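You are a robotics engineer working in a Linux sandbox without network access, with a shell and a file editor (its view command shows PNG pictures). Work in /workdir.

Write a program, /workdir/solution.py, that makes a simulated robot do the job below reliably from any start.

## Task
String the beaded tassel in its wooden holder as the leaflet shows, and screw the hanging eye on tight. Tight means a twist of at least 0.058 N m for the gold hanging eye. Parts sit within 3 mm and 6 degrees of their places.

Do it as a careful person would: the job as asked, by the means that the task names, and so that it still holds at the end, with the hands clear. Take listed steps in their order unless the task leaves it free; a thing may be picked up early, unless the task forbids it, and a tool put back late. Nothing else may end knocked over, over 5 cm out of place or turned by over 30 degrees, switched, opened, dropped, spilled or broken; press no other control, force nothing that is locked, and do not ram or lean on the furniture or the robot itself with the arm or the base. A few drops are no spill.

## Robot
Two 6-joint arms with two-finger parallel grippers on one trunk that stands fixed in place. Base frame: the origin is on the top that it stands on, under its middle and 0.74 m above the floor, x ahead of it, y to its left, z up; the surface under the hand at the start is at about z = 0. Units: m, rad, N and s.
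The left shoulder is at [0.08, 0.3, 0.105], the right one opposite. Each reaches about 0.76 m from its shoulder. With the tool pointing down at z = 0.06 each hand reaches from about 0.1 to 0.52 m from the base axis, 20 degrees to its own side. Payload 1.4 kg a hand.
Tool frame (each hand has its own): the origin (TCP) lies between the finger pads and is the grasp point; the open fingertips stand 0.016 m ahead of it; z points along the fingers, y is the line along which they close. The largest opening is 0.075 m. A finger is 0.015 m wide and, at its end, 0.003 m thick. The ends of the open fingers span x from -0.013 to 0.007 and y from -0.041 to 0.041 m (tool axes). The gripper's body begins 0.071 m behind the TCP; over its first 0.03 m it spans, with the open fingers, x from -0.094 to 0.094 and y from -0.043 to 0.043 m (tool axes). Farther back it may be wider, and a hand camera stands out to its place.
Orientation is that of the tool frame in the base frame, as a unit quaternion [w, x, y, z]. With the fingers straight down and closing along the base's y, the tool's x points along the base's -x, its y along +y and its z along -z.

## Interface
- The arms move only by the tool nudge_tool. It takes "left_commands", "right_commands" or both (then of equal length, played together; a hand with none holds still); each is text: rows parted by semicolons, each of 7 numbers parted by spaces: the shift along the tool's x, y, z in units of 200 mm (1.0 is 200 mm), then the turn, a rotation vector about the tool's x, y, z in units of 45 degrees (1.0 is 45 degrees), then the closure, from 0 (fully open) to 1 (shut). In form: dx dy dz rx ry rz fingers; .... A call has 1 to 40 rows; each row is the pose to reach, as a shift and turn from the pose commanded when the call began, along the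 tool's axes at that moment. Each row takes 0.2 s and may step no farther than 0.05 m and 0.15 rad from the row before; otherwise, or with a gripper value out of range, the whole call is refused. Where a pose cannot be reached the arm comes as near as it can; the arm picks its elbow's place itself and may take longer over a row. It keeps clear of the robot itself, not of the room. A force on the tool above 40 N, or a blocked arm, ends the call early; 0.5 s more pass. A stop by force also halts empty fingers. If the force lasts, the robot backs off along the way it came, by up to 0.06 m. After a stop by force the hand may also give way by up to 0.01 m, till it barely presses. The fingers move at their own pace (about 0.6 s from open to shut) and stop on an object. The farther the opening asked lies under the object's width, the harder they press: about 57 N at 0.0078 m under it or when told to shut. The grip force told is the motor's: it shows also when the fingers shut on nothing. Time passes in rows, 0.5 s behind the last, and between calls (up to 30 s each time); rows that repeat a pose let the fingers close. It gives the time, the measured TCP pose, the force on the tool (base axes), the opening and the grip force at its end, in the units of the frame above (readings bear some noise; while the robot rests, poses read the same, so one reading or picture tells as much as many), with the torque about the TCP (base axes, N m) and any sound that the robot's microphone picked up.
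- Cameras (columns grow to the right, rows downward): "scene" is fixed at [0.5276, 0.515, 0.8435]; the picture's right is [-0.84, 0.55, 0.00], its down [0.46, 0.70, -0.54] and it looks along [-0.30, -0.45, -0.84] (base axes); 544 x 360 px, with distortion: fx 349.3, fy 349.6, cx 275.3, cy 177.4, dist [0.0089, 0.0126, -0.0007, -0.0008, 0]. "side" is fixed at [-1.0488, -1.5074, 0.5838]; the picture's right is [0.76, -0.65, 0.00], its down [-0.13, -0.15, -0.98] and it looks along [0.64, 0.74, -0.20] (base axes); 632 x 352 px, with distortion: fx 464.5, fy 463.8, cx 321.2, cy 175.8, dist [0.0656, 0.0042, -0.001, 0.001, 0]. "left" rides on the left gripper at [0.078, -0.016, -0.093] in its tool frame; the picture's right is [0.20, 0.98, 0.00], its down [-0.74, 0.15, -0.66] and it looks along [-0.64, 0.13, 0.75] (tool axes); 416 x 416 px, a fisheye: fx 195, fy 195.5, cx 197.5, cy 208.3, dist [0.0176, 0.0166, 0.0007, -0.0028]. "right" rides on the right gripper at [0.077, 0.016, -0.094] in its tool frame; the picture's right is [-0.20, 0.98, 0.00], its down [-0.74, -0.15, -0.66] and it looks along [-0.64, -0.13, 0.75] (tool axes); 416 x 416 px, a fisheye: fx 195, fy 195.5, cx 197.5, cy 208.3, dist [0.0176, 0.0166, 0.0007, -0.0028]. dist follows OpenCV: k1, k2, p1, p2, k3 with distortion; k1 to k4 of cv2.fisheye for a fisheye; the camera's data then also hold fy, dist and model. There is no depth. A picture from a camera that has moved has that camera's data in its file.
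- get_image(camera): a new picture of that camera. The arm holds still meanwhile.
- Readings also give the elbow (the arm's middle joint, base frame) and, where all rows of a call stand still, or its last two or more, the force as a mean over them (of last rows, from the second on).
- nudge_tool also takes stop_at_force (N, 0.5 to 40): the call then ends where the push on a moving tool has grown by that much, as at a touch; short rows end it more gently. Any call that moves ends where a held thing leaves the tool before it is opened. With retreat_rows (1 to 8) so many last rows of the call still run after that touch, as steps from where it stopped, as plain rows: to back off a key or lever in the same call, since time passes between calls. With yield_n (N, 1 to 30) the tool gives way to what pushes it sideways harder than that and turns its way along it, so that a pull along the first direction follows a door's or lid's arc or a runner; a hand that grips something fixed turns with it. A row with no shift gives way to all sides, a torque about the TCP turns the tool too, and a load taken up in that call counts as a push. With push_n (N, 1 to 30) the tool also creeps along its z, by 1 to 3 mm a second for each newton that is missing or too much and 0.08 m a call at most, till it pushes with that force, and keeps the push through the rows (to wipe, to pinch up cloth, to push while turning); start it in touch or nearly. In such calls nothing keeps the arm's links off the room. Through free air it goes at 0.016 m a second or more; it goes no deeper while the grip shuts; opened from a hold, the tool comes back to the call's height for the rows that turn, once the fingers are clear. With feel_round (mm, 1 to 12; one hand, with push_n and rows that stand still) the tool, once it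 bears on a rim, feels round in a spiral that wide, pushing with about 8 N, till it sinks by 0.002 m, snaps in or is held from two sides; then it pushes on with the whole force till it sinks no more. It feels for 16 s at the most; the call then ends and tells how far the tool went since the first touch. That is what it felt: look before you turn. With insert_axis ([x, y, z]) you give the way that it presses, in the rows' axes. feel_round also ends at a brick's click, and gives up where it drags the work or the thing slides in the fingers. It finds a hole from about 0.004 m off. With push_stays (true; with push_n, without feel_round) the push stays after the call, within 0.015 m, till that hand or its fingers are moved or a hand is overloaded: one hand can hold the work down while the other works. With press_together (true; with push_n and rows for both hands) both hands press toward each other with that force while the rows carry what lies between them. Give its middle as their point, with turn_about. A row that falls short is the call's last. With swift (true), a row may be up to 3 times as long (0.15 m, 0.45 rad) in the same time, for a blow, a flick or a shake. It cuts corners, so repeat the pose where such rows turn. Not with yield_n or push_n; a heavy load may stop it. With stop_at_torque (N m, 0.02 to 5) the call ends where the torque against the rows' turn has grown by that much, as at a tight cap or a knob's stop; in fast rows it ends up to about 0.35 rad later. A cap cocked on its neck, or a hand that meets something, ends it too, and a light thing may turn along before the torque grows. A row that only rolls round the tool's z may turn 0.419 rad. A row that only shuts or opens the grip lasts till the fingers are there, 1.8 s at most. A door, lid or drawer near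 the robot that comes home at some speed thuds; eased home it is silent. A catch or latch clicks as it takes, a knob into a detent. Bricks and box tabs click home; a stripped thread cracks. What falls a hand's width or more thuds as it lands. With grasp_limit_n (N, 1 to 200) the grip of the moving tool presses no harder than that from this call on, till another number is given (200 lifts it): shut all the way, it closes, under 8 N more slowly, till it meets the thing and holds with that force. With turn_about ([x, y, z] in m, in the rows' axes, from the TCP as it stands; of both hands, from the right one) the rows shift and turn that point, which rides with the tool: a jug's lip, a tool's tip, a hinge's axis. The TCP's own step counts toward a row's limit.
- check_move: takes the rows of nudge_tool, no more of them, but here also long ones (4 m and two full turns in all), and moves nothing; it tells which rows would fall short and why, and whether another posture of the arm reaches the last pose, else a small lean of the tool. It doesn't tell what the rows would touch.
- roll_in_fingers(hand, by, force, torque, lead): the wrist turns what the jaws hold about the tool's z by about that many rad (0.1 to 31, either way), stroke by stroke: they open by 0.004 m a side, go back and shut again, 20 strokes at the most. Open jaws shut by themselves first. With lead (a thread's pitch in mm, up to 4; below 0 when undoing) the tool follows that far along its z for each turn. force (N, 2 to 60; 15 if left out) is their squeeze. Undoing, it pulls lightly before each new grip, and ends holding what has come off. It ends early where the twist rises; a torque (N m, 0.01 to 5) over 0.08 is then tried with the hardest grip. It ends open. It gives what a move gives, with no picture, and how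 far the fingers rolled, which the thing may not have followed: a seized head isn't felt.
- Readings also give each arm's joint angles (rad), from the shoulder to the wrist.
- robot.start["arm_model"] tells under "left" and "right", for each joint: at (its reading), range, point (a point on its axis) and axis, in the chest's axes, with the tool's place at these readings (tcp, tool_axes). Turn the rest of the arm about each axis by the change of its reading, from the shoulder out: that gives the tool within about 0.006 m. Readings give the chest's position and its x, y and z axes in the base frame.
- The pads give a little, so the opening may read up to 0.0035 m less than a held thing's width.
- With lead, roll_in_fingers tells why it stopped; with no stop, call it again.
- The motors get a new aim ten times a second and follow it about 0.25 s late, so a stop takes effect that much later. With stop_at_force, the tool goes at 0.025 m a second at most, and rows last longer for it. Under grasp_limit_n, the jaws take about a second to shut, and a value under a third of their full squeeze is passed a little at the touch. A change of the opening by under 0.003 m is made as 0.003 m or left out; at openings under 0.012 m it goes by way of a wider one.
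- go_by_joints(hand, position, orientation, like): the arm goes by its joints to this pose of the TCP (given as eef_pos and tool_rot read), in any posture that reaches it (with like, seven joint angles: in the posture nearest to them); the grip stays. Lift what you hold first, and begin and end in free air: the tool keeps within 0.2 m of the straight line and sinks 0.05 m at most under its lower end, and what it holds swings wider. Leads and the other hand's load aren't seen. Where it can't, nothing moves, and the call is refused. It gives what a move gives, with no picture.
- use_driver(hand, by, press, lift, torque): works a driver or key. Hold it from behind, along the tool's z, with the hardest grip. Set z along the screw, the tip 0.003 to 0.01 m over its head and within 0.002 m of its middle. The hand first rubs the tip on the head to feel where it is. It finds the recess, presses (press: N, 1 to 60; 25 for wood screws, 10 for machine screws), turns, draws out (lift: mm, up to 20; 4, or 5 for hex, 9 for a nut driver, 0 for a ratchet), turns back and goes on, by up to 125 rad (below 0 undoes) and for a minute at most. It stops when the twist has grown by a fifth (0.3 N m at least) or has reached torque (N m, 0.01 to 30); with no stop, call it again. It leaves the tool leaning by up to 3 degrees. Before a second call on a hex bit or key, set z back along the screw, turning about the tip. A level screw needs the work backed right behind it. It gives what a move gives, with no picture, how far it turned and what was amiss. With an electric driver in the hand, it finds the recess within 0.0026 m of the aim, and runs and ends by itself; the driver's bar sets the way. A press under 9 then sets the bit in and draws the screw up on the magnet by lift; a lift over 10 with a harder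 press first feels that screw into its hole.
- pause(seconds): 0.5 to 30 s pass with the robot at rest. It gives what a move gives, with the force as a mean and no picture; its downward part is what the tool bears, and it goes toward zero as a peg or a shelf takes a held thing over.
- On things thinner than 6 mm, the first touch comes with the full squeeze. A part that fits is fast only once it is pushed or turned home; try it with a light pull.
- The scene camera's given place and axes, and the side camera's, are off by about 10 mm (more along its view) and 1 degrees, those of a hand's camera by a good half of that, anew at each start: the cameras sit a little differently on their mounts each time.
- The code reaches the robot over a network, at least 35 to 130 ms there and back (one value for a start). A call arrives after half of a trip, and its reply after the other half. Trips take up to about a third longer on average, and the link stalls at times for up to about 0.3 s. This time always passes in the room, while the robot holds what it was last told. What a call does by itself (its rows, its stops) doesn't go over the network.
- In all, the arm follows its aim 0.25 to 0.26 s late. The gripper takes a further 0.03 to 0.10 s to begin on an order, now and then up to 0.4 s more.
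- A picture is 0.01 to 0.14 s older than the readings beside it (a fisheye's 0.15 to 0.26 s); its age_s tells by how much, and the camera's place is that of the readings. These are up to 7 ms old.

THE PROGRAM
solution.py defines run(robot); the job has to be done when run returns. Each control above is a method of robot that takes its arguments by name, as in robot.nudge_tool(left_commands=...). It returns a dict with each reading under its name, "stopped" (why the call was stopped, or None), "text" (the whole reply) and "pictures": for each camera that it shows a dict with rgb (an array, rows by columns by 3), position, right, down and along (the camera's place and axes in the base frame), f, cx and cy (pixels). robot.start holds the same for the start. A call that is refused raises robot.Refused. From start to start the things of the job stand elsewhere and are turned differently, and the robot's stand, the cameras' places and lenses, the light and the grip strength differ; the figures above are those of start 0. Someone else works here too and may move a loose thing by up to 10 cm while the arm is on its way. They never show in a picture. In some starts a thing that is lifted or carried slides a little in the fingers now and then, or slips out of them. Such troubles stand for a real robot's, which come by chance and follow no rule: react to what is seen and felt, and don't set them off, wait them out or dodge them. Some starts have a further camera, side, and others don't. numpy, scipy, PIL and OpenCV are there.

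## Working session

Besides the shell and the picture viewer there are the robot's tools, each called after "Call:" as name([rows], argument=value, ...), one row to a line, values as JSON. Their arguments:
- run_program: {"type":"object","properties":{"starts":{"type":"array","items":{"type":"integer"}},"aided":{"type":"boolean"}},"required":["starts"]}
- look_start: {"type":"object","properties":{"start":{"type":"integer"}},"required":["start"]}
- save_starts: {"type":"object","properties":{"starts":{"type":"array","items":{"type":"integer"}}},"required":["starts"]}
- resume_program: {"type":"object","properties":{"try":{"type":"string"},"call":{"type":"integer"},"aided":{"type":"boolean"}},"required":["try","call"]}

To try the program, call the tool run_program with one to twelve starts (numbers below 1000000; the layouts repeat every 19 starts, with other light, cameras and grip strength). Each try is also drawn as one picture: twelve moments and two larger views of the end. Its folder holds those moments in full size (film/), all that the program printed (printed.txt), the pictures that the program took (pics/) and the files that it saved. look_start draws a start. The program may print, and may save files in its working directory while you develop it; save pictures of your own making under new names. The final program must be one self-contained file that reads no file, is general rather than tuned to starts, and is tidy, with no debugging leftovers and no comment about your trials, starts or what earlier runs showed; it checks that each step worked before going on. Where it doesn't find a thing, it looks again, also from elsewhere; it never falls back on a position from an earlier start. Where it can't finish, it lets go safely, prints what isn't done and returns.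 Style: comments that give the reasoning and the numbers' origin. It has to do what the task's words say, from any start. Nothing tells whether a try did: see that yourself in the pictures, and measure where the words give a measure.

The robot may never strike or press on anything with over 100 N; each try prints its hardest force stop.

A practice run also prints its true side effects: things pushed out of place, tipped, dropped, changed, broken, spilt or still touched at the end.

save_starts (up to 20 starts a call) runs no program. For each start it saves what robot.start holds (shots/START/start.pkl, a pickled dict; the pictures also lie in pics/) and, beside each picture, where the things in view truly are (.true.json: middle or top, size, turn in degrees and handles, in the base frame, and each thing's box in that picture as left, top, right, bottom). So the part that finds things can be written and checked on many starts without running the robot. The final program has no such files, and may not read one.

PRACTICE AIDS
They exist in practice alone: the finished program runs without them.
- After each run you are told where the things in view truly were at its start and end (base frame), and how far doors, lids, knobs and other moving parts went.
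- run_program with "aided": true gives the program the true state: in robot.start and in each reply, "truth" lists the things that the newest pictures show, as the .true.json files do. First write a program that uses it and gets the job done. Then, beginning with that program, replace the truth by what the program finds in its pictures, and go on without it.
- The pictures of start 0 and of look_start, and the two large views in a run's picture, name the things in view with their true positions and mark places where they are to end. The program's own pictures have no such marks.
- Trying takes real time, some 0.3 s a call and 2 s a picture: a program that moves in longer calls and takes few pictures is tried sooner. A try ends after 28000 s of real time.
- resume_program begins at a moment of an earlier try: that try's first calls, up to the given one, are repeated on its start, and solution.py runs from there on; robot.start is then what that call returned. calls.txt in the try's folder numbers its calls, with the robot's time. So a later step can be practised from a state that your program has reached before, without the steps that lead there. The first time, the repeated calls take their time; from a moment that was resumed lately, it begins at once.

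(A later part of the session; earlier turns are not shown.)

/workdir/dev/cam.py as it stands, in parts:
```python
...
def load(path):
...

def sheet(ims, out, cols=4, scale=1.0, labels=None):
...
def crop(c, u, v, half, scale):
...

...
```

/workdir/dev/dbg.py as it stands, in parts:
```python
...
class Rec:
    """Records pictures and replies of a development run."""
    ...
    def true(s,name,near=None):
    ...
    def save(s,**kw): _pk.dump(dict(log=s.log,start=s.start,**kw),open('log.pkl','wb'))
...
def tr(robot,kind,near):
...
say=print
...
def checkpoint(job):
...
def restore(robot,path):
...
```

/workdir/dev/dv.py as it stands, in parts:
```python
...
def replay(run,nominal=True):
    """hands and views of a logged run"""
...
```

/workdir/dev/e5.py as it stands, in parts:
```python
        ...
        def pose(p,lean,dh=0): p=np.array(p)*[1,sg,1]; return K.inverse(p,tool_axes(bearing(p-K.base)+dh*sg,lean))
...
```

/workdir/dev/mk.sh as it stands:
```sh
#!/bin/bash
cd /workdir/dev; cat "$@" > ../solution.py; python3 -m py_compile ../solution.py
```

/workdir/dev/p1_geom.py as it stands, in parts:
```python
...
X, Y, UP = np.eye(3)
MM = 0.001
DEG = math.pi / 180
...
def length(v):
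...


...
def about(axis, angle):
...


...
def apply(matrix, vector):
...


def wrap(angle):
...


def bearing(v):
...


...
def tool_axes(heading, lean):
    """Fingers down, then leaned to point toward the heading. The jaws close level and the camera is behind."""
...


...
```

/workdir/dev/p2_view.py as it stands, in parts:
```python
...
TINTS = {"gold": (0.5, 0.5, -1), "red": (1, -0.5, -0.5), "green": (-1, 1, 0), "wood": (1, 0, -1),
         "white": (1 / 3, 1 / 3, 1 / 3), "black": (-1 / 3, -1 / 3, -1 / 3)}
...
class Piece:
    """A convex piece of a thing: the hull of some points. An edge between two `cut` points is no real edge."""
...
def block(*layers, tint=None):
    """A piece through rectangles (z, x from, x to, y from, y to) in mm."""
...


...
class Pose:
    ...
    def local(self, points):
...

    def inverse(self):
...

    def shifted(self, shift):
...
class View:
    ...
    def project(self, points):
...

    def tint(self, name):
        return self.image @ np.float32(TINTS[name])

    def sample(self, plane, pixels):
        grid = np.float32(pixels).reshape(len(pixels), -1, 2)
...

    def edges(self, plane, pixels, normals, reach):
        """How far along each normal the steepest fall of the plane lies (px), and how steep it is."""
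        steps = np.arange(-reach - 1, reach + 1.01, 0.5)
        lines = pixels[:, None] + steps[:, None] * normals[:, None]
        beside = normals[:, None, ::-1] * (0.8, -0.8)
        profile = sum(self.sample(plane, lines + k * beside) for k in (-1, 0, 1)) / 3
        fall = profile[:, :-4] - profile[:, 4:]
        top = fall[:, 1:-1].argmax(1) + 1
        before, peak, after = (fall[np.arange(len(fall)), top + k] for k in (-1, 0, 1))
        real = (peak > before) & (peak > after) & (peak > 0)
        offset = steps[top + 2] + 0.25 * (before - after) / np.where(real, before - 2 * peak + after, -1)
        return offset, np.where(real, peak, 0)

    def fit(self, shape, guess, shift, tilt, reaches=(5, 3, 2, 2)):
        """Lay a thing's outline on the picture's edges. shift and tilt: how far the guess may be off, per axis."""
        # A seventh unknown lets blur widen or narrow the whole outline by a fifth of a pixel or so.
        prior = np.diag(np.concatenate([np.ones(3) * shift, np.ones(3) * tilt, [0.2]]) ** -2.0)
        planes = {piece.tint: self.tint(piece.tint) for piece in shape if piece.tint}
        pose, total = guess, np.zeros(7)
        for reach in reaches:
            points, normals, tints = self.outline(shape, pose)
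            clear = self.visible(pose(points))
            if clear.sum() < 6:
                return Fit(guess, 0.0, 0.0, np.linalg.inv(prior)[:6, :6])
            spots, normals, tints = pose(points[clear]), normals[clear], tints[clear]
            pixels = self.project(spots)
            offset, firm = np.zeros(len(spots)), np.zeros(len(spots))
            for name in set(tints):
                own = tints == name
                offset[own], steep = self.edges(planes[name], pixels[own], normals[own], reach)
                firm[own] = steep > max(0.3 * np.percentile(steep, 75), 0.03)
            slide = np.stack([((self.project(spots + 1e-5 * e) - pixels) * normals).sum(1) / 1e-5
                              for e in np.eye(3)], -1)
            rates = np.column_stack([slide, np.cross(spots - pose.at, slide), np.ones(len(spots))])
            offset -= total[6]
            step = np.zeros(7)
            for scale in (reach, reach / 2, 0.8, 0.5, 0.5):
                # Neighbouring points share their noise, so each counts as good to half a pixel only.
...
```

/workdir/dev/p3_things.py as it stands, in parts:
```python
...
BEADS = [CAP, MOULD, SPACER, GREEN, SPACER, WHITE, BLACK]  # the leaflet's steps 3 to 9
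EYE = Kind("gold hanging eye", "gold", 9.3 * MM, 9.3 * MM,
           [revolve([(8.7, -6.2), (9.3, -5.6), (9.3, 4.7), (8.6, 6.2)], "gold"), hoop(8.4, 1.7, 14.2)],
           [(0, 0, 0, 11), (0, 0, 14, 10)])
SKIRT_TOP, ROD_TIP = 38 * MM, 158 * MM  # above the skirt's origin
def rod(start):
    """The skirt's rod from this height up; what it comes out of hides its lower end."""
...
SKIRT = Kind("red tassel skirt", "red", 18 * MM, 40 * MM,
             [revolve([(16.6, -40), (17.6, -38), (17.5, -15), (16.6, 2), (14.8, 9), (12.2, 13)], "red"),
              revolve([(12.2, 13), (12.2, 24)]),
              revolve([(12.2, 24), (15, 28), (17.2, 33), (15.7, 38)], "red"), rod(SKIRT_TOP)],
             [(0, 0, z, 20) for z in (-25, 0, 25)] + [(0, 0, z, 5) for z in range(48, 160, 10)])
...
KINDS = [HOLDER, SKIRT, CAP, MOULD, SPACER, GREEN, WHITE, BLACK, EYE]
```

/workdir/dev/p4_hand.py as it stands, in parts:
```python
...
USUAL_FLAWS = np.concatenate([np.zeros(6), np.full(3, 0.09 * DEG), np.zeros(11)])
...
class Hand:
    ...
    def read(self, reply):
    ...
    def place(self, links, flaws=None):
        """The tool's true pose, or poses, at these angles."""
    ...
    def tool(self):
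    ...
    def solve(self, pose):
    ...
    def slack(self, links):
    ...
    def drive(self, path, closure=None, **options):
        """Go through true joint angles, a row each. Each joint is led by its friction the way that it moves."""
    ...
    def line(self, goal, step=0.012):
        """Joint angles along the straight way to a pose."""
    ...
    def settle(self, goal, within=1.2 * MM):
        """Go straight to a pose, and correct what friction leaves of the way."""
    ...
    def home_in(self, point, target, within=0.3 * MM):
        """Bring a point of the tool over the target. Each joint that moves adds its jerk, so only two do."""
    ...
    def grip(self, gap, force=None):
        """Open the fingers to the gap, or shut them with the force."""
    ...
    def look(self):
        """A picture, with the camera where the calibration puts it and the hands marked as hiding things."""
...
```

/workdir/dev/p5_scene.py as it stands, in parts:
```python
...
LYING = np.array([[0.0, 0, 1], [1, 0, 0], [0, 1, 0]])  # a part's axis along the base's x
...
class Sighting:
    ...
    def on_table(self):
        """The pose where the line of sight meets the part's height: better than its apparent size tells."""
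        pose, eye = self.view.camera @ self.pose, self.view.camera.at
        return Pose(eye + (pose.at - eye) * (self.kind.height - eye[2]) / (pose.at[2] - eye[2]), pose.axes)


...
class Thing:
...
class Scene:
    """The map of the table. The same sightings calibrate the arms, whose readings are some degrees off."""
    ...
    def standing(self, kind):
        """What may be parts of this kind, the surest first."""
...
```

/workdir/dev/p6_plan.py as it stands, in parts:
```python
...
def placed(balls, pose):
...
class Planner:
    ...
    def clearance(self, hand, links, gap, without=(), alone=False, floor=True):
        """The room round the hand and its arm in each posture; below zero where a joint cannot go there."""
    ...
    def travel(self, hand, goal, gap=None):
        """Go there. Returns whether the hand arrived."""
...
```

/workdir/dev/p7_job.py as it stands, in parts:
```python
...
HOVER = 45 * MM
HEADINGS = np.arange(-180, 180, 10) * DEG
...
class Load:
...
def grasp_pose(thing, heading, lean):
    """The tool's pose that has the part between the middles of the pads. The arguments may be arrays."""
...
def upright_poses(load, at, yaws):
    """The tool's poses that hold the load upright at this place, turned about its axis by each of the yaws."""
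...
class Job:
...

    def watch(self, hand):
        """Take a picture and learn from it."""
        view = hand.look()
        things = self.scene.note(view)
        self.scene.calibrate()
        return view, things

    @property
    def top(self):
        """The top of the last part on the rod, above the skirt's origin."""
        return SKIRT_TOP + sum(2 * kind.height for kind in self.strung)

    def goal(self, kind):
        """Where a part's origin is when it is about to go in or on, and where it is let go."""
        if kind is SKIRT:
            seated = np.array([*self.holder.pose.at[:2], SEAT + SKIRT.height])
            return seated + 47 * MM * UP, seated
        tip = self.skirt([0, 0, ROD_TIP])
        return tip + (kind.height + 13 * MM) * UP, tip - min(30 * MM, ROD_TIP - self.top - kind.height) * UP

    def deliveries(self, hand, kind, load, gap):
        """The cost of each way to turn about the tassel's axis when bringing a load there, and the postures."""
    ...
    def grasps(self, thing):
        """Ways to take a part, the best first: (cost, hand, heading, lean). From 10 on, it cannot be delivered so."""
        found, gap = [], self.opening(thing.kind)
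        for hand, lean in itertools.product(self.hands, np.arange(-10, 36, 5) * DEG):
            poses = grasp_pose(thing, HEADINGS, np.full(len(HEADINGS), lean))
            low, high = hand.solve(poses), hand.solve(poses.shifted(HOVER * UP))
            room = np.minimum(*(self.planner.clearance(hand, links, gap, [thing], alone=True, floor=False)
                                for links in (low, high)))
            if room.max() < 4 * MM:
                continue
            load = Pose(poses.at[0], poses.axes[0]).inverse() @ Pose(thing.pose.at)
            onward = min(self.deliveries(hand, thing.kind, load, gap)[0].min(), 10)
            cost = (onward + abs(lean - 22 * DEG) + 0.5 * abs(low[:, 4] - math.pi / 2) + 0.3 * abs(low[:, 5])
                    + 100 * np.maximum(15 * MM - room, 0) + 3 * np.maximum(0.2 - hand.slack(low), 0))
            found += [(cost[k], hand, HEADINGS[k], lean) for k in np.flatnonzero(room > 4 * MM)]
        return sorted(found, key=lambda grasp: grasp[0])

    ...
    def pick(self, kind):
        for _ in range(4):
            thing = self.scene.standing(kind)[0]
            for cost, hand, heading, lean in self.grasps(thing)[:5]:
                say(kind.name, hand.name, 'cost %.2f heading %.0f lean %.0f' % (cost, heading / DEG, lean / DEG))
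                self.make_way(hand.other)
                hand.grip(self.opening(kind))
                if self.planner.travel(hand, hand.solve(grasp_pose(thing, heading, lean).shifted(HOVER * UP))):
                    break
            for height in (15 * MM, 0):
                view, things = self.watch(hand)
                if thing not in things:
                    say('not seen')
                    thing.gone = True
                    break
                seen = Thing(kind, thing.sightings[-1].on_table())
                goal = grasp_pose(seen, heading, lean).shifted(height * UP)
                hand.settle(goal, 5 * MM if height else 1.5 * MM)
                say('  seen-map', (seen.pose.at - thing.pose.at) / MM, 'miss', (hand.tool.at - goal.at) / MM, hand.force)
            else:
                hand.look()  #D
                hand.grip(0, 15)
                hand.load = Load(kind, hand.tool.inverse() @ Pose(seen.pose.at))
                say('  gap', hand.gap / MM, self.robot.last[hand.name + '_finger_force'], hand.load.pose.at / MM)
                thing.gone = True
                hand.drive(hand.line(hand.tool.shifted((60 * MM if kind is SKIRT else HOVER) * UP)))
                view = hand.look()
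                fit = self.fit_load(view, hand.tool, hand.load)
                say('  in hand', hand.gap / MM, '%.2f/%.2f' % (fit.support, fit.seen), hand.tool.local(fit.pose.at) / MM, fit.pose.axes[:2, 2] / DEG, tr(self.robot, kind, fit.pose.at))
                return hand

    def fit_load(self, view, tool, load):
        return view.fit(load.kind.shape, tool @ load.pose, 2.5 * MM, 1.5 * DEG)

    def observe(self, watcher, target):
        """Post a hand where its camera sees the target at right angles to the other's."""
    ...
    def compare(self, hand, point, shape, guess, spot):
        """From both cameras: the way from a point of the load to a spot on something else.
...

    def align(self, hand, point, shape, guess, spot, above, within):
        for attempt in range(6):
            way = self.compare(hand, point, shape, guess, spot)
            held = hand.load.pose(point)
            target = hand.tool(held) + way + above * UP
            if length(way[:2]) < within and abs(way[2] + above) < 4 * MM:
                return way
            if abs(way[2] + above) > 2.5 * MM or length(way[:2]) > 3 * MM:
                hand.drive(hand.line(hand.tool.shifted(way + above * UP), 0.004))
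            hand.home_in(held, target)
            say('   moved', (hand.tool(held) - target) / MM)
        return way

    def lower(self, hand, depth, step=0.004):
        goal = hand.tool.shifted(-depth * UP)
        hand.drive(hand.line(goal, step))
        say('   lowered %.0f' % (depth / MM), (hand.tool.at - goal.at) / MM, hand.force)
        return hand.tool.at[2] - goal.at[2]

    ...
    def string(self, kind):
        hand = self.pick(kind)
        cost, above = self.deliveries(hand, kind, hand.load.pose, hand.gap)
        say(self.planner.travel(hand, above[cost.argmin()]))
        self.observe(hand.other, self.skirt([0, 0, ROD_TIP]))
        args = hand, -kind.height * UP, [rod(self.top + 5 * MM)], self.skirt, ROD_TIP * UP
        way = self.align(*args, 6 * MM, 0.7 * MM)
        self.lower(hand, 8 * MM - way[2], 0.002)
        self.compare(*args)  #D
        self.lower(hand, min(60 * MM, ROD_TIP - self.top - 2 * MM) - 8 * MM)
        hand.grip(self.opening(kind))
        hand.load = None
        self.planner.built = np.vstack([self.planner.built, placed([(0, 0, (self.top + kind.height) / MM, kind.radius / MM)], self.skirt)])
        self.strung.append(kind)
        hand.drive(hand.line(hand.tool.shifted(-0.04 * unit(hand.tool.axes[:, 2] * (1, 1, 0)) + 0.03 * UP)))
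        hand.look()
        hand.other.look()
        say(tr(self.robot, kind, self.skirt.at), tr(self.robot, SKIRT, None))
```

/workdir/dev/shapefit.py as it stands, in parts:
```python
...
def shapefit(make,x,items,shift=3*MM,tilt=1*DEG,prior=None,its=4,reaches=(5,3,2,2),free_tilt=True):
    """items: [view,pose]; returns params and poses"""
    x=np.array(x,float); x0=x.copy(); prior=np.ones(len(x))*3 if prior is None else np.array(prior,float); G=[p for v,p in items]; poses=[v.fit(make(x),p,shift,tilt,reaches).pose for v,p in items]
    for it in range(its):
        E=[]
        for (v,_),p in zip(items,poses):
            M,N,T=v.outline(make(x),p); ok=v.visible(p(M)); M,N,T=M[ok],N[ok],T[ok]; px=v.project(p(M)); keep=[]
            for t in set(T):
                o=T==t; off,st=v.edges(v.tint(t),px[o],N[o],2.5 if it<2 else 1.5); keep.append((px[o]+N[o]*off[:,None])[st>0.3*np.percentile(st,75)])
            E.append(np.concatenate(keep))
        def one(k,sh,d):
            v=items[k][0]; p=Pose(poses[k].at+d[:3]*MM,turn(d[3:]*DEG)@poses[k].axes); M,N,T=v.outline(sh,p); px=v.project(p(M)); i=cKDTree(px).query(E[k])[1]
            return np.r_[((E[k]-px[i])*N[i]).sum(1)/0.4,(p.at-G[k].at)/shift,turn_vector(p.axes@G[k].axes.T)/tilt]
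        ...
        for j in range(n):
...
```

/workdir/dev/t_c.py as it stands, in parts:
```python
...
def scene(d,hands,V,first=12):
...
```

View /workdir/v/a.png

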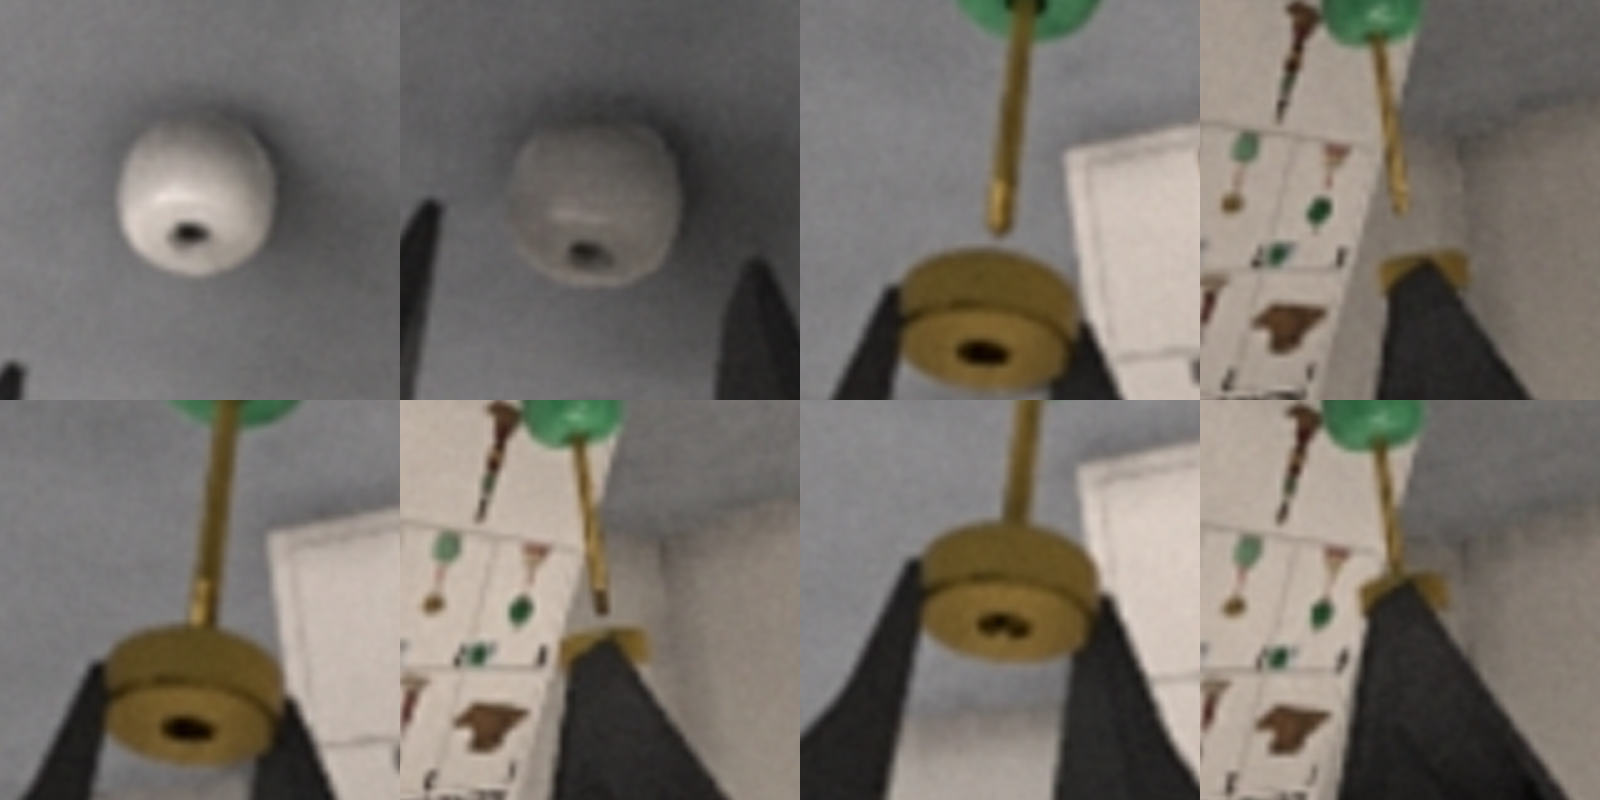

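```bash
cd /workdir/dev
python3 - <<'E'
s=open('p2_view.py').read()
s=s.replace('''    def edges(self, plane, pixels, normals, reach):
        """How far along each normal the steepest fall of the plane lies (px), and how steep it is."""
        steps =''','''    def edges(self, tint, pixels, normals, reach):
        """How far along each normal the steepest fall of the tint lies (px), and how steep it is."""
        steps =''')
s=s.replace('''        profile = sum(self.sample(plane, lines + k * beside) for k in (-1, 0, 1)) / 3
        fall = profile[:, :-4] - profile[:, 4:]
''','''        profile = sum(self.sample(self.image, lines + k * beside) for k in (-1, 0, 1)) / 3
        change = profile[:, :-4] - profile[:, 4:]
        fall = change @ TINTS[tint]
        if tint == "white":  # in shade, or before paper, a white bead is the darker one
            fall = np.hypot(fall, 2 * change @ TINTS["wood"])
''')
s=s.replace('''        planes = {piece.tint: self.tint(piece.tint) for piece in shape if piece.tint}
''','')
s=s.replace("self.edges(planes[name], pixels[own]","self.edges(name, pixels[own]")
s=s.replace('''    def tint(self, name):
        return self.image @ np.float32(TINTS[name])

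''','')
open('p2_view.py','w').write(s)
s=open('shapefit.py').read().replace("v.edges(v.tint(t),","v.edges(t,"); open('shapefit.py','w').write(s)
s=open('p7_job.py').read()
a=s.index("            for height in (15 * MM, 0):"); b=s.index("    def fit_load")
s=s[:a]+'''            view, things = self.watch(hand)
            if thing not in things:
                say('not seen')
                thing.gone = True
                continue
            seen = Thing(kind, thing.sightings[-1].on_table())
            goal = grasp_pose(seen, heading, lean)
            hand.settle(goal, 1.5 * MM)
            say('  seen-map', (seen.pose.at - thing.pose.at) / MM, 'miss', (hand.tool.at - goal.at) / MM, hand.force)
            hand.look()  #D
            hand.grip(0, 15)
            hand.load = Load(kind, hand.tool.inverse() @ seen.pose)
            say('  gap', hand.gap / MM, self.robot.last[hand.name + '_finger_force'], hand.load.pose.at / MM)
            thing.gone = True
            hand.drive(hand.line(hand.tool.shifted((60 * MM if kind is SKIRT else HOVER) * UP)))
            view = hand.look()
            fit = self.fit_load(view, hand.tool, hand.load)
            say('  in hand', hand.gap / MM, '%.2f/%.2f' % (fit.support, fit.seen), hand.tool.local(fit.pose.at) / MM, fit.pose.axes[:2, 2] / DEG, tr(self.robot, kind, fit.pose.at))
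            return hand

'''+s[b:]
a=s.index("    def align("); b=s.index("    def lower(")
s=s[:a]+'''    def align(self, hand, point, shape, guess, spot, above, within):
        held, height = hand.load.pose(point), None
        for attempt in range(6):
            target = hand.tool(held) + self.compare(hand, point, shape, guess, spot)
            # Only the first pictures, from higher up, show the spot's height well.
            height = target[2] = target[2] if height is None else height
            way = target - hand.tool(held)
            if length(way[:2]) < within and attempt:
                break
            if abs(way[2] + above) > 3 * MM or length(way[:2]) > 3 * MM:
                hand.drive(hand.line(hand.tool.shifted(way + above * UP), 0.004))
            hand.home_in(held, target, 0.4 * MM)
            say('   moved', (hand.tool(held) - target) / MM)
        return target - hand.tool(held)

'''+s[b:]
s=s.replace("6 * MM, 0.7 * MM)","6 * MM, 1.0 * MM)")
open('p7_job.py','w').write(s)
E
cat > e9.py <<'E'
def run(robot):
    robot=Rec(robot); job=restore(robot,'/workdir/runs/013_start0/state_305.pkl')
    try:
        for kind in BEADS[5:]:
            job.string(kind); checkpoint(job)
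    finally: robot.save()
E
./mk.sh p[1-7]_*.py dbg.py e9.py; sed -n 303,307p ../runs/013_start0/calls.txt | cut -c1-100
```

```text
303 377.4 s nudge_tool
304 377.5 s get_image
305 377.6 s get_image
306 377.8 s check_move
307 381.6 s nudge_tool
```

Call:
resume_program(try="013_start0", call=305, aided=true)

```text
start 0: the program ran to its end; ended at 462 s after 78 calls; force stops 0; side effects: none; picture: runs/014_start0/film.png
truly, at the start (base frame, m): red tassel skirt middle [0.459, 0.392, 0.099], turned 91.0 degrees; gold bell cap middle [0.211, -0.203, 0.008], turned -31.0 degrees; red cord mould middle [0.362, -0.237, 0.012], turned 18.0 degrees; gold spacer ring middle [0.289, -0.17, 0.005], turned 154.0 degrees; green bead middle [0.315, -0.117, 0.011], turned 65.0 degrees; gold spacer ring middle [0.381, 0.145, 0.005], turned -40.0 degrees; white bead middle [0.269, 0.218, 0.009], turned -179.0 degrees; black bead middle [0.388, 0.2, 0.008], turned 169.0 degrees; gold hanging eye middle [0.21, 0.034, 0.009], turned 117.0 degrees; beaded tassel leaflet middle [0.624, 0.159, 0.133], turned -92.0 degrees
truly, at the end (base frame, m): red tassel skirt middle [0.318, 0.049, 0.107], turned 35.0 degrees; gold bell cap middle [0.317, 0.049, 0.094], turned 0.0 degrees; red cord mould middle [0.318, 0.049, 0.114], turned 64.0 degrees; gold spacer ring middle [0.318, 0.049, 0.13], turned -165.0 degrees; green bead middle [0.318, 0.049, 0.145], turned 84.0 degrees; gold spacer ring middle [0.317, 0.049, 0.16], turned -60.0 degrees; white bead middle [0.318, 0.049, 0.174], turned 162.0 degrees; black bead middle [0.318, 0.049, 0.19], turned 150.0 degrees; gold hanging eye middle [0.21, 0.034, 0.009], turned 117.0 degrees; beaded tassel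 leaflet middle [0.624, 0.159, 0.133], turned -92.0 degrees
 -1.7 ]
    [36] r load 0.17/0.43 [-1.08 -1.04 12.36] fixed 1.00/1.00 [318.97  52.03 203.51] d [-0.07 -0.76 -3.41]
   way [ 0.24 -0.28 -3.47] offset [-1.03 -0.39 -1.61] held [ 2.74 -0.05 20.68] TRUE [0.317, 0.05, 0.218] tilt 0 yaw 162.0
   lowered 12 [ 0.61 -0.4  -1.12] [ 2.9 -1.5  1.7]
    [38] l load 0.56/0.61 [-2.55  0.11 14.39] fixed 0.95/0.50 [320.35  53.37 205.98] d [-2.09  1.47 11.83]
    fingers 0.90/1.00 [-0.61 -1.38 -1.33]
    [39] r load 0.00/0.00 [-1.15 -1.27 11.75] fixed 1.00/0.62 [318.46  51.22 204.66] d [-0.75  0.4  10.07]
   way [-1.24  0.92 10.91] offset [-1.   -1.81 -1.19] held [ 2.46 -0.07 21.02] TRUE [0.318, 0.049, 0.205] tilt 1 yaw 162.0
   lowered 31 [0.11 0.27 1.2 ] [ 2.  -1.4  1.8]
TRUE [0.318, 0.049, 0.174] tilt 0 yaw 162.0 TRUE [0.318, 0.049, 0.107] tilt 0 yaw 35.0
CHECKPOINT 349 t=423
black bead left cost 0.13 heading -20 lean 25
  seen-map [0.35 0.28 0.  ] miss [-4.72  1.29 -0.46] [-1.8 -0.7  9.3]
  gap 18.7 15.3 [-2.86  0.17 12.27]
  in hand 18.7 0.70/0.66 [-0.86 -0.66  7.6 ] [-0.77  0.56] TRUE [0.388, 0.2, 0.05] tilt 0 yaw 169.0
True
  watcher 60 45 0.14 across 1.00
    [62] l load 1.00/0.57 [-5.23  0.31 15.34] fixed 1.00/1.00 [319.01  52.52 205.47] d [ -1.39   1.19 -11.63]
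    fingers 0.70/1.00 [-0.35 -0.36 -3.65]
    [63] r load 1.00/0.38 [-4.24  0.48 10.82] fixed 1.00/1.00 [318.83  52.23 202.46] d [  0.64  -0.57 -14.67]
   way [  1.07  -0.46 -13.7 ] offset [-0.55 -0.79 -2.45] held [-0.07 -0.07 19.12] TRUE [0.317, 0.049, 0.226] tilt 1 yaw 149.0
   moved [ 0.75 -0.07  5.14]
    [69] l load 1.00/0.57 [-5.3   0.3  15.39] fixed 1.00/0.90 [319.98  53.28 205.26] d [-2.27  2.5  -3.24]
    fingers 0.64/1.00 [-0.87 -0.11 -3.65]
    [70] r load 1.00/0.38 [-4.31  0.53 11.08] fixed 0.95/1.00 [317.21  50.48 197.44] d [ -2.46  -1.93 -10.93]
   way [ 0.56  0.57 -8.33] offset [-2.41 -1.94 -3.  ] held [-0.2  -0.05 19.02] TRUE [0.318, 0.048, 0.217] tilt 1 yaw 149.0
   lowered 13 [-0.64  0.85 -0.52] [ 1.5 -2.2  2. ]
    [72] l load 0.92/0.57 [-5.14  0.31 15.14] fixed 0.00/0.00 [317.55  54.41 206.  ] d [-3.95  2.66 10.97]
    fingers 0.30/1.00 [ 0.13 -1.03 -4.5 ]
    [73] r load 1.00/0.25 [-4.3   0.89  9.11] fixed 1.00/0.45 [318.5   52.04 201.49] d [-1.22 -1.09  5.79]
   way [-0.05 -0.28  7.8 ] offset [ 0.11 -1.28 -2.84] held [ 0.46 -0.13 18.37] TRUE [0.318, 0.048, 0.204] tilt 1 yaw 149.0
   lowered 13 [-0.09  0.24  0.38] [ 2.4 -1.9  2.4]
TRUE [0.318, 0.049, 0.19] tilt 0 yaw 150.0 TRUE [0.318, 0.049, 0.107] tilt 0 yaw 35.0
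CHECKPOINT 383 t=462
```

```bash
cd /workdir/dev; cat > t_f.py <<'E'
from dv import *
d,H,V=replay('014',nominal=False)
for h in H: h.flaws=USUAL_FLAWS.copy()
sc=Scene(H); pl=Planner(sc)
for xy in ((.26,.16),(.34,.16),(.318,.049),(.34,0),(.26,-.06),(.34,-.06)):
    at=np.array([*xy,.212]); pl.built=placed([(0,0,z,20) for z in range(-190,-80,15)]+[(0,0,z,13) for z in range(-80,-30,10)],Pose(at))
    sc.leaflet=Piece(Pose(np.array([xy[0]+.19,xy[1],0]))(block((0,0,190,-215,215),(265,70,190,-215,215)).points))
    for h in H:
        out=[]
        for lean in (15,20,25,30,35,40,50,60,75,90,105):
            hd=np.arange(-180,180,2)*DEG; b=bearing(at-h.arm.base); ax=tool_axes(hd+b,np.full(len(hd),lean*DEG))
            L=h.solve(Pose(at-apply(ax,np.array([-3,0,9])*MM),ax)); ok=pl.clearance(h,L,.03,alone=True)>.008
            out.append('%d:%s'%(lean,'%d..%d(%d)'%(hd[ok].min()/DEG,hd[ok].max()/DEG,ok.sum()*2) if ok.any() else '-'))
        print(xy,h.name[0],'r=%.2f'%length((at-h.arm.base)[:2]),' '.join(out))
E
python3 t_f.py; python3 - <<'E'
import sys; sys.path.insert(0,'/workdir/dev')
from dv import *
d,H,V=replay('014',nominal=False)
ims=[crop(v.e['pic']['rgb'],*v.project(np.array([.32,.053,.2])),40,5) for v in V if v.n in (35,36,62,63,69,70,77,78)]
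sheet(ims,'/workdir/v/a.png',cols=4)
E
```

```text
(0.26, 0.16) l r=0.24 15:-26..26(54) 20:-44..44(90) 25:-52..52(106) 30:-56..56(114) 35:-58..58(118) 40:-58..58(118) 50:-58..58(118) 60:-56..56(114) 75:-50..50(102) 90:-38..38(78) 105:-
(0.26, 0.16) r r=0.50 15:- 20:- 25:- 30:- 35:-18..18(38) 40:-38..38(78) 50:-54..54(110) 60:-62..62(126) 75:-68..68(138) 90:-64..64(130) 105:-42..42(86)
(0.34, 0.16) l r=0.31 15:-24..24(50) 20:-46..46(94) 25:-56..56(114) 30:-59..59(122) 35:-62..62(126) 40:-64..64(130) 50:-64..64(130) 60:-64..64(130) 75:-59..59(122) 90:-50..50(102) 105:-26..26(24)
(0.34, 0.16) r r=0.54 15:- 20:- 25:- 30:- 35:- 40:- 50:-42..42(86) 60:-54..54(110) 75:-64..64(130) 90:-66..66(134) 105:-48..48(98)
(0.318, 0.049) l r=0.36 15:- 20:-38..38(78) 25:-52..52(106) 30:-58..58(118) 35:-62..62(126) 40:-64..64(130) 50:-66..66(134) 60:-66..66(134) 75:-64..64(130) 90:-56..56(114) 105:-28..28(58)
(0.318, 0.049) r r=0.43 15:- 20:- 25:-29..29(62) 30:-46..46(94) 35:-54..54(110) 40:-58..58(118) 50:-64..64(130) 60:-66..66(134) 75:-68..68(138) 90:-59..59(122) 105:-32..32(66)
(0.34, 0) l r=0.41 15:- 20:-8..8(18) 25:-40..40(82) 30:-50..50(102) 35:-56..56(114) 40:-59..59(122) 50:-66..66(134) 60:-68..68(138) 75:-68..68(138) 90:-59..59(122) 105:-29..29(62)
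(0.34, 0) r r=0.41 15:- 20:-8..8(18) 25:-40..40(82) 30:-50..50(102) 35:-56..56(114) 40:-59..59(122) 50:-66..66(134) 60:-68..68(138) 75:-68..68(138) 90:-59..59(122) 105:-29..29(62)
(0.26, -0.06) l r=0.41 15:- 20:-4..4(10) 25:-40..40(82) 30:-50..50(102) 35:-56..56(114) 40:-59..59(122) 50:-66..66(134) 60:-68..68(138) 75:-68..68(138) 90:-59..59(122) 105:-29..29(62)
(0.26, -0.06) r r=0.31 15:-24..24(50) 20:-46..46(94) 25:-56..56(114) 30:-59..59(122) 35:-62..62(126) 40:-64..64(130) 50:-64..64(130) 60:-64..64(130) 75:-59..59(122) 90:-50..50(102) 105:-28..28(28)
(0.34, -0.06) l r=0.46 15:- 20:- 25:- 30:-38..38(78) 35:-48..48(98) 40:-56..56(114) 50:-62..62(126) 60:-66..66(134) 75:-68..68(138) 90:-62..62(126) 105:-34..34(70)
(0.34, -0.06) r r=0.37 15:- 20:-36..36(74) 25:-50..50(102) 30:-56..56(114) 35:-59..59(122) 40:-64..64(130) 50:-66..66(134) 60:-66..66(134) 75:-66..66(134) 90:-56..56(114) 105:-28..28(58)
```

View /workdir/v/a.png

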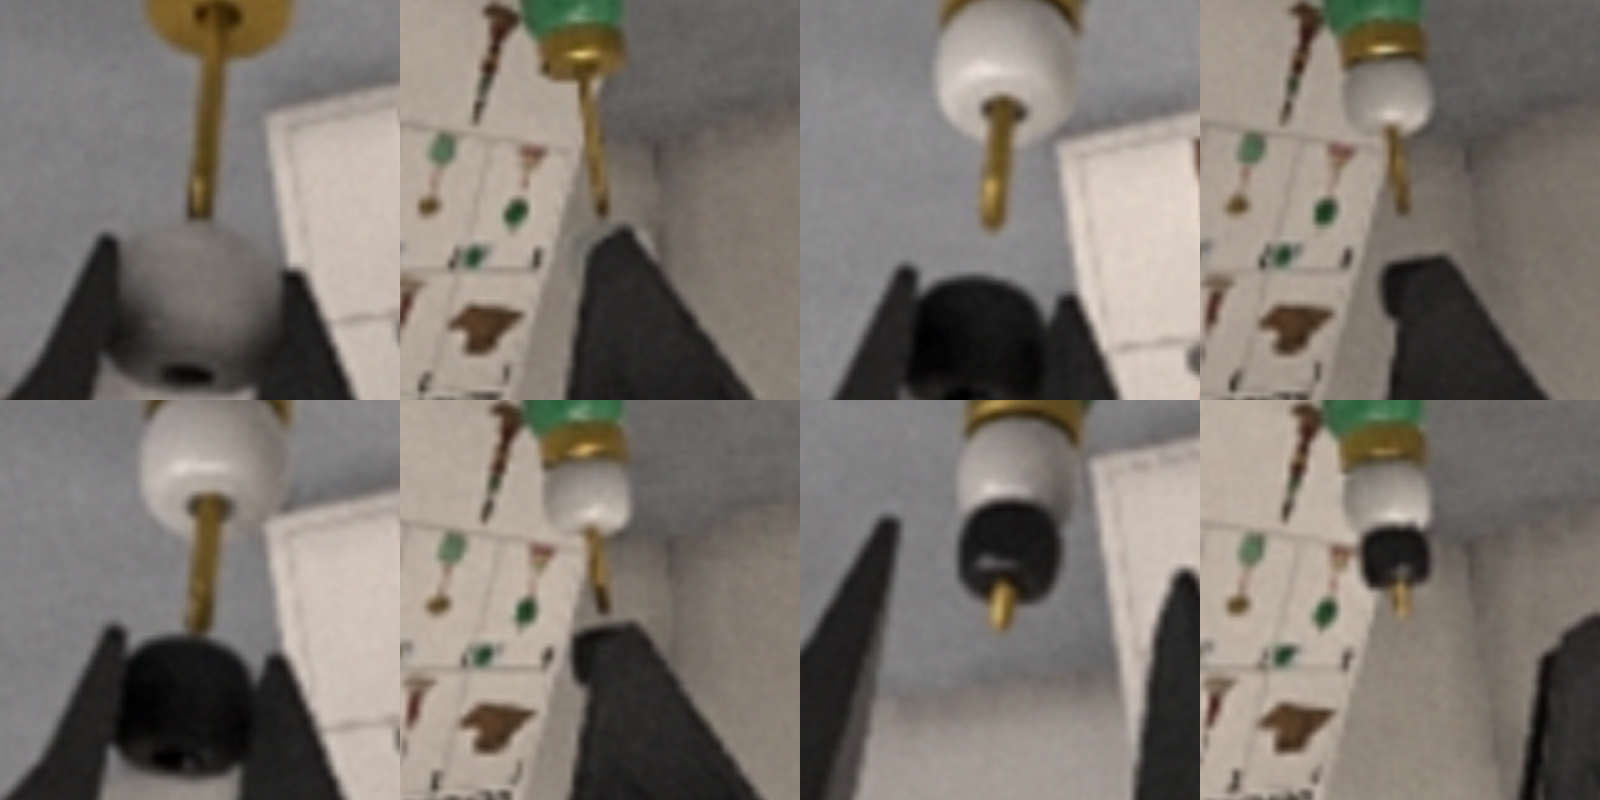

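```bash
cd /workdir/dev; python3 - <<'E'
s=open('p7_job.py').read()
s=s.replace('''        for hand, lean in itertools.product(self.hands, np.arange(-10, 36, 5) * DEG):
            poses = grasp_pose(thing, HEADINGS, np.full(len(HEADINGS), lean))
''','''        headings, best_lean = HEADINGS, 22 * DEG
        if thing.lying:
            headings, best_lean = bearing(thing.pose.axes[:, 2])[None], -8 * DEG
        for hand, lean in itertools.product(self.hands, np.arange(-25, 36, 5) * DEG):
            poses = grasp_pose(thing, headings, np.full(len(headings), lean))
''')
s=s.replace("load = Pose(poses.at[0], poses.axes[0]).inverse() @ Pose(thing.pose.at)","load = Pose(poses.at[0], poses.axes[0]).inverse() @ thing.pose")
s=s.replace("abs(lean - 22 * DEG)","abs(lean - best_lean)").replace("(cost[k], hand, HEADINGS[k], lean)","(cost[k], hand, headings[k], lean)")
s=s.replace('''            goal = grasp_pose(seen, heading, lean)
            hand.settle(goal, 1.5 * MM)
''','''            if seen.lying:
                heading = bearing(seen.pose.axes[:, 2])
            goal = grasp_pose(seen, heading, lean)
            hand.drive(hand.line(goal.shifted(7 * MM * UP)))
            hand.home_in(0 * UP, goal.at, 1 * MM)  # on the table the fingertips would stick
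            hand.drive(hand.line(goal, 0.003))
''')
s=s.replace('''        tip = self.skirt([0, 0, ROD_TIP])
''','''        tip = self.skirt([0, 0, ROD_TIP])
        if kind is EYE:
            return tip + 19 * MM * UP, tip
''')
open('p7_job.py','w').write(s)
s=open('p5_scene.py').read()
s=s.replace('''    @property
    def worth(self):''','''    @property
    def lying(self):
        return abs(self.pose.axes[2, 2]) < 0.5

    @property
    def worth(self):''')
s=s.replace('''        return Pose(eye + (pose.at - eye) * (self.kind.height - eye[2]) / (pose.at[2] - eye[2]), pose.axes)''','''        axes = about(UP, bearing(pose.axes[:, 2])) @ LYING if abs(pose.axes[2, 2]) < 0.5 else np.eye(3)
        return Pose(eye + (pose.at - eye) * (self.kind.height - eye[2]) / (pose.at[2] - eye[2]), axes)''')
open('p5_scene.py','w').write(s)
E
cat > e9.py <<'E'
def run(robot):
    robot=Rec(robot); job=restore(robot,'/workdir/runs/014_start0/state_383.pkl')
    try:
        self=job
        print(job.scene.standing(EYE)[0].pose)
        for g in job.grasps(job.scene.standing(EYE)[0]): print(g[0],g[1].name,g[2]/DEG,g[3]/DEG)
        hand=job.pick(EYE)
        print(robot.true('eye'))
        checkpoint(job)
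        cost, above = self.deliveries(hand, EYE, hand.load.pose, hand.gap)
        hd=bearing(hand.place(above).axes[:,:,2]); b=bearing(job.skirt.at-hand.arm.base)
        print(np.round(wrap(hd-b)[np.isfinite(cost)]/DEG))
        k=np.argmin(np.where(np.isfinite(cost),abs(wrap(hd-b-45*DEG)),9))
        say(self.planner.travel(hand, above[k]))
        self.observe(hand.other, self.skirt([0, 0, ROD_TIP]))
        args = hand, -6.2*MM * UP, [rod(self.top + 0.5 * MM)], self.skirt, ROD_TIP * UP
        way = self.align(*args, 5 * MM, 0.7 * MM); print(way/MM)
        checkpoint(job)
    finally: robot.save()
E
./mk.sh p[1-7]_*.py dbg.py e9.py
```

```text
(no output)
```

Call:
resume_program(try="014_start0", call=383, aided=true)

```text
start 0: the program crashed; ended at 502 s after 27 calls; force stops 0; side effects: tassel eye is still touched; tassel china is still touched; picture: runs/015_start0/film.png
truly, at the start (base frame, m): red tassel skirt middle [0.459, 0.392, 0.099], turned 91.0 degrees; gold bell cap middle [0.211, -0.203, 0.008], turned -31.0 degrees; red cord mould middle [0.362, -0.237, 0.012], turned 18.0 degrees; gold spacer ring middle [0.289, -0.17, 0.005], turned 154.0 degrees; green bead middle [0.315, -0.117, 0.011], turned 65.0 degrees; gold spacer ring middle [0.381, 0.145, 0.005], turned -40.0 degrees; white bead middle [0.269, 0.218, 0.009], turned -179.0 degrees; black bead middle [0.388, 0.2, 0.008], turned 169.0 degrees; gold hanging eye middle [0.21, 0.034, 0.009], turned 117.0 degrees; beaded tassel leaflet middle [0.624, 0.159, 0.133], turned -92.0 degrees
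truly, at the end (base frame, m): red tassel skirt middle [0.325, 0.037, 0.109], turned 41.0 degrees; gold bell cap middle [0.323, 0.038, 0.096], turned 7.0 degrees; red cord mould middle [0.326, 0.035, 0.116], turned 69.0 degrees; gold spacer ring middle [0.327, 0.033, 0.132], turned -158.0 degrees; green bead middle [0.328, 0.031, 0.147], turned 82.0 degrees; gold spacer ring middle [0.33, 0.028, 0.162], turned -100.0 degrees; white bead middle [0.332, 0.023, 0.191], turned -164.0 degrees; black bead middle [0.333, 0.021, 0.207], turned -167.0 degrees; gold hanging eye middle [0.307, 0.115, 0.116], turned 38.0 degrees; beaded tassel leaflet middle [0.624, 0.159, 0.133], turned -92.0 degrees
20
  seen-map [ 0.08 -0.33  0.  ] miss [ 0.05 -0.02 -1.13] [ 0.  -0.7  3.6]
  gap 18.2 15.7 [-2.07  0.34  9.52]
  in hand 18.2 0.83/0.44 [-1.45 -0.16  8.94] [51.76 24.57] TRUE [0.21, 0.033, 0.052] tilt 90 yaw 118.0
{'name': 'gold hanging eye', 'centre': [0.21, 0.033, 0.052], 'size': [0.021, 0.019, 0.032], 'yaw': 118.0, 'tilt': 90, 'foot_top_z': [0.04, 0.064]}
CHECKPOINT 397 t=482
[]
False
  watcher -70 45 0.09 across 0.99
   [16] STOP stopped in row 18 (left hand): the arm was blocked (arm near the other arm); the commanded pose is now the measured one
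  watcher -80 45 0.09 across 1.00
    [20] r load 0.77/0.41 [-1.11  0.06  8.38] fixed 0.00/0.00 [317.55  54.41 206.  ] d [119.85  24.98 151.38]
    fingers 0.64/1.00 [-0.7  -1.3   1.33]
    [21] l load 1.00/0.50 [-2.28  1.2   9.54] fixed 1.00/1.00 [318.31  53.66 206.34] d [120.44  23.91 150.95]
   way [120.35  25.12 151.36] offset [-0.71 -0.98  1.24] held [4.13 0.08 7.49] TRUE [0.21, 0.033, 0.053] tilt 90 yaw 118.0
Traceback (most recent call last):
  File "solution.py", line 1305, in run
    way = self.align(*args, 5 * MM, 0.7 * MM); print(way/MM)
  File "solution.py", line 1193, in align
    hand.home_in(held, target, 0.4 * MM)
    ~~~~~~~~~~~~^^^^^^^^^^^^^^^^^^^^^^^^
  File "solution.py", line 624, in home_in
    self.drive([self.links + steps[cost.argmin()]])
    ~~~~~~~~~~^^^^^^^^^^^^^^^^^^^^^^^^^^^^^^^^^^^^^
  File "solution.py", line 581, in drive
    stopped = self.send(poses + poses[-1:], closure, **options)
  File "solution.py", line 561, in send
    self.rest()
    ~~~~~~~~~^^
  File "solution.py", line 569, in rest
    self.read(self.robot.go_by_joints(hand=self.name, position=list(self.aim.at), orientation=[w, *xyz],
              ~~~~~~~~~~~~~~~~~~~~~~~^^^^^^^^^^^^^^^^^^^^^^^^^^^^^^^^^^^^^^^^^^^^^^^^^^^^^^^^^^^^^^^^^^^
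  File "solution.py", line 1245, in call
    r=getattr(s.r,name)(**kw); s.n+=1
Refused: it found no way there; nothing moved
```

```bash
cd /workdir/dev; head -20 ../runs/015_start0/printed.txt | cut -c1-150; cat >> dv.py <<'E'
def load_state(path):
    path=glob.glob('/workdir/runs/'+path.replace('/','*/state_')+'.pkl')[0]
    class U(pickle.Unpickler):
        def persistent_load(s,p): return {'kind':lambda:next(k for k in KINDS if k.name==p[1]),'robot':lambda:None,'class':lambda:globals()[p[1]],'none':lambda:None}[p[0]]()
    return U(open(path,'rb')).load()
say=print
E
python3 - <<'E'
from dv import *
job=load_state('015/397'); h=[x for x in job.hands if x.load][0]
print(h.name,h.load.pose, h.arm.range/DEG)
for at in job.goal(EYE):
    L=h.solve(upright_poses(h.load.pose,at,HEADINGS)); ok=h.slack(L)>0
    print(np.c_[L[ok]/DEG,h.slack(L[ok]),job.planner.clearance(h,L,h.gap,(job.planner,job.holder),alone=True,floor=False)[ok]*1e3])
E
```

```text
Pose(at=array([0.2 , 0.03, 0.01]), axes=array([[-0.48, -0.08,  0.87],
       [ 0.87,  0.02,  0.49],
       [-0.05,  1.  ,  0.06]]))
1.139209337463076 right 29.080213840949884 20.0
1.3535548482798019 right 29.080213840949884 14.999999999999998
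1.6121205192663457 left 29.080213840949884 20.0
1.799801824338284 left 29.080213840949884 14.999999999999998
10.915526559406945 right 29.080213840949884 25.0
11.039936176740687 right 29.080213840949884 29.999999999999996
11.294922262711772 left 29.080213840949884 25.0
11.442312586970587 left 29.080213840949884 29.999999999999996
11.5896524261196 left 29.080213840949884 35.0
11.595987383304395 right 29.080213840949884 35.0
gold hanging eye right cost 1.14 heading 29 lean 20
  seen-map [ 0.08 -0.33  0.  ] miss [ 0.05 -0.02 -1.13] [ 0.  -0.7  3.6]
  gap 18.2 15.7 [-2.07  0.34  9.52]
  in hand 18.2 0.83/0.44 [-1.45 -0.16  8.94] [51.76 24.57] TRUE [0.21, 0.033, 0.052] tilt 90 yaw 118.0
{'name': 'gold hanging eye', 'centre': [0.21, 0.033, 0.052], 'size': [0.021, 0.019, 0.032], 'yaw': 118.0, 'tilt': 90, 'foot_top_z': [0.04, 0.064]}
CHECKPOINT 397 t=482
[]
right Pose(at=array([-0.  ,  0.  ,  0.01]), axes=array([[-0.01, -0.34, -0.94],
       [ 1.  , -0.  , -0.01],
       [ 0.  , -0.94,  0.34]])) [[-148.  173.]
 [ -88.  118.]
 [   2.  175.]
 [ -88.   88.]
 [   2.  178.]
 [-118.  118.]]
[[   69.4      6.29   146.51   -86.21   127.26   -14.33     0.   -1000.  ]
 [   63.83     1.92   150.24   -82.39   112.82    -7.56     0.07    83.14]
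 [   57.21    -0.23   152.1    -80.8     97.2     -1.7      0.1     83.14]
 [   50.25     0.21   152.02   -81.46    81.21     3.97     0.09    83.14]
 [   43.76     3.18   149.99   -84.35    65.78    10.06     0.04 -1000.  ]]
[]
```

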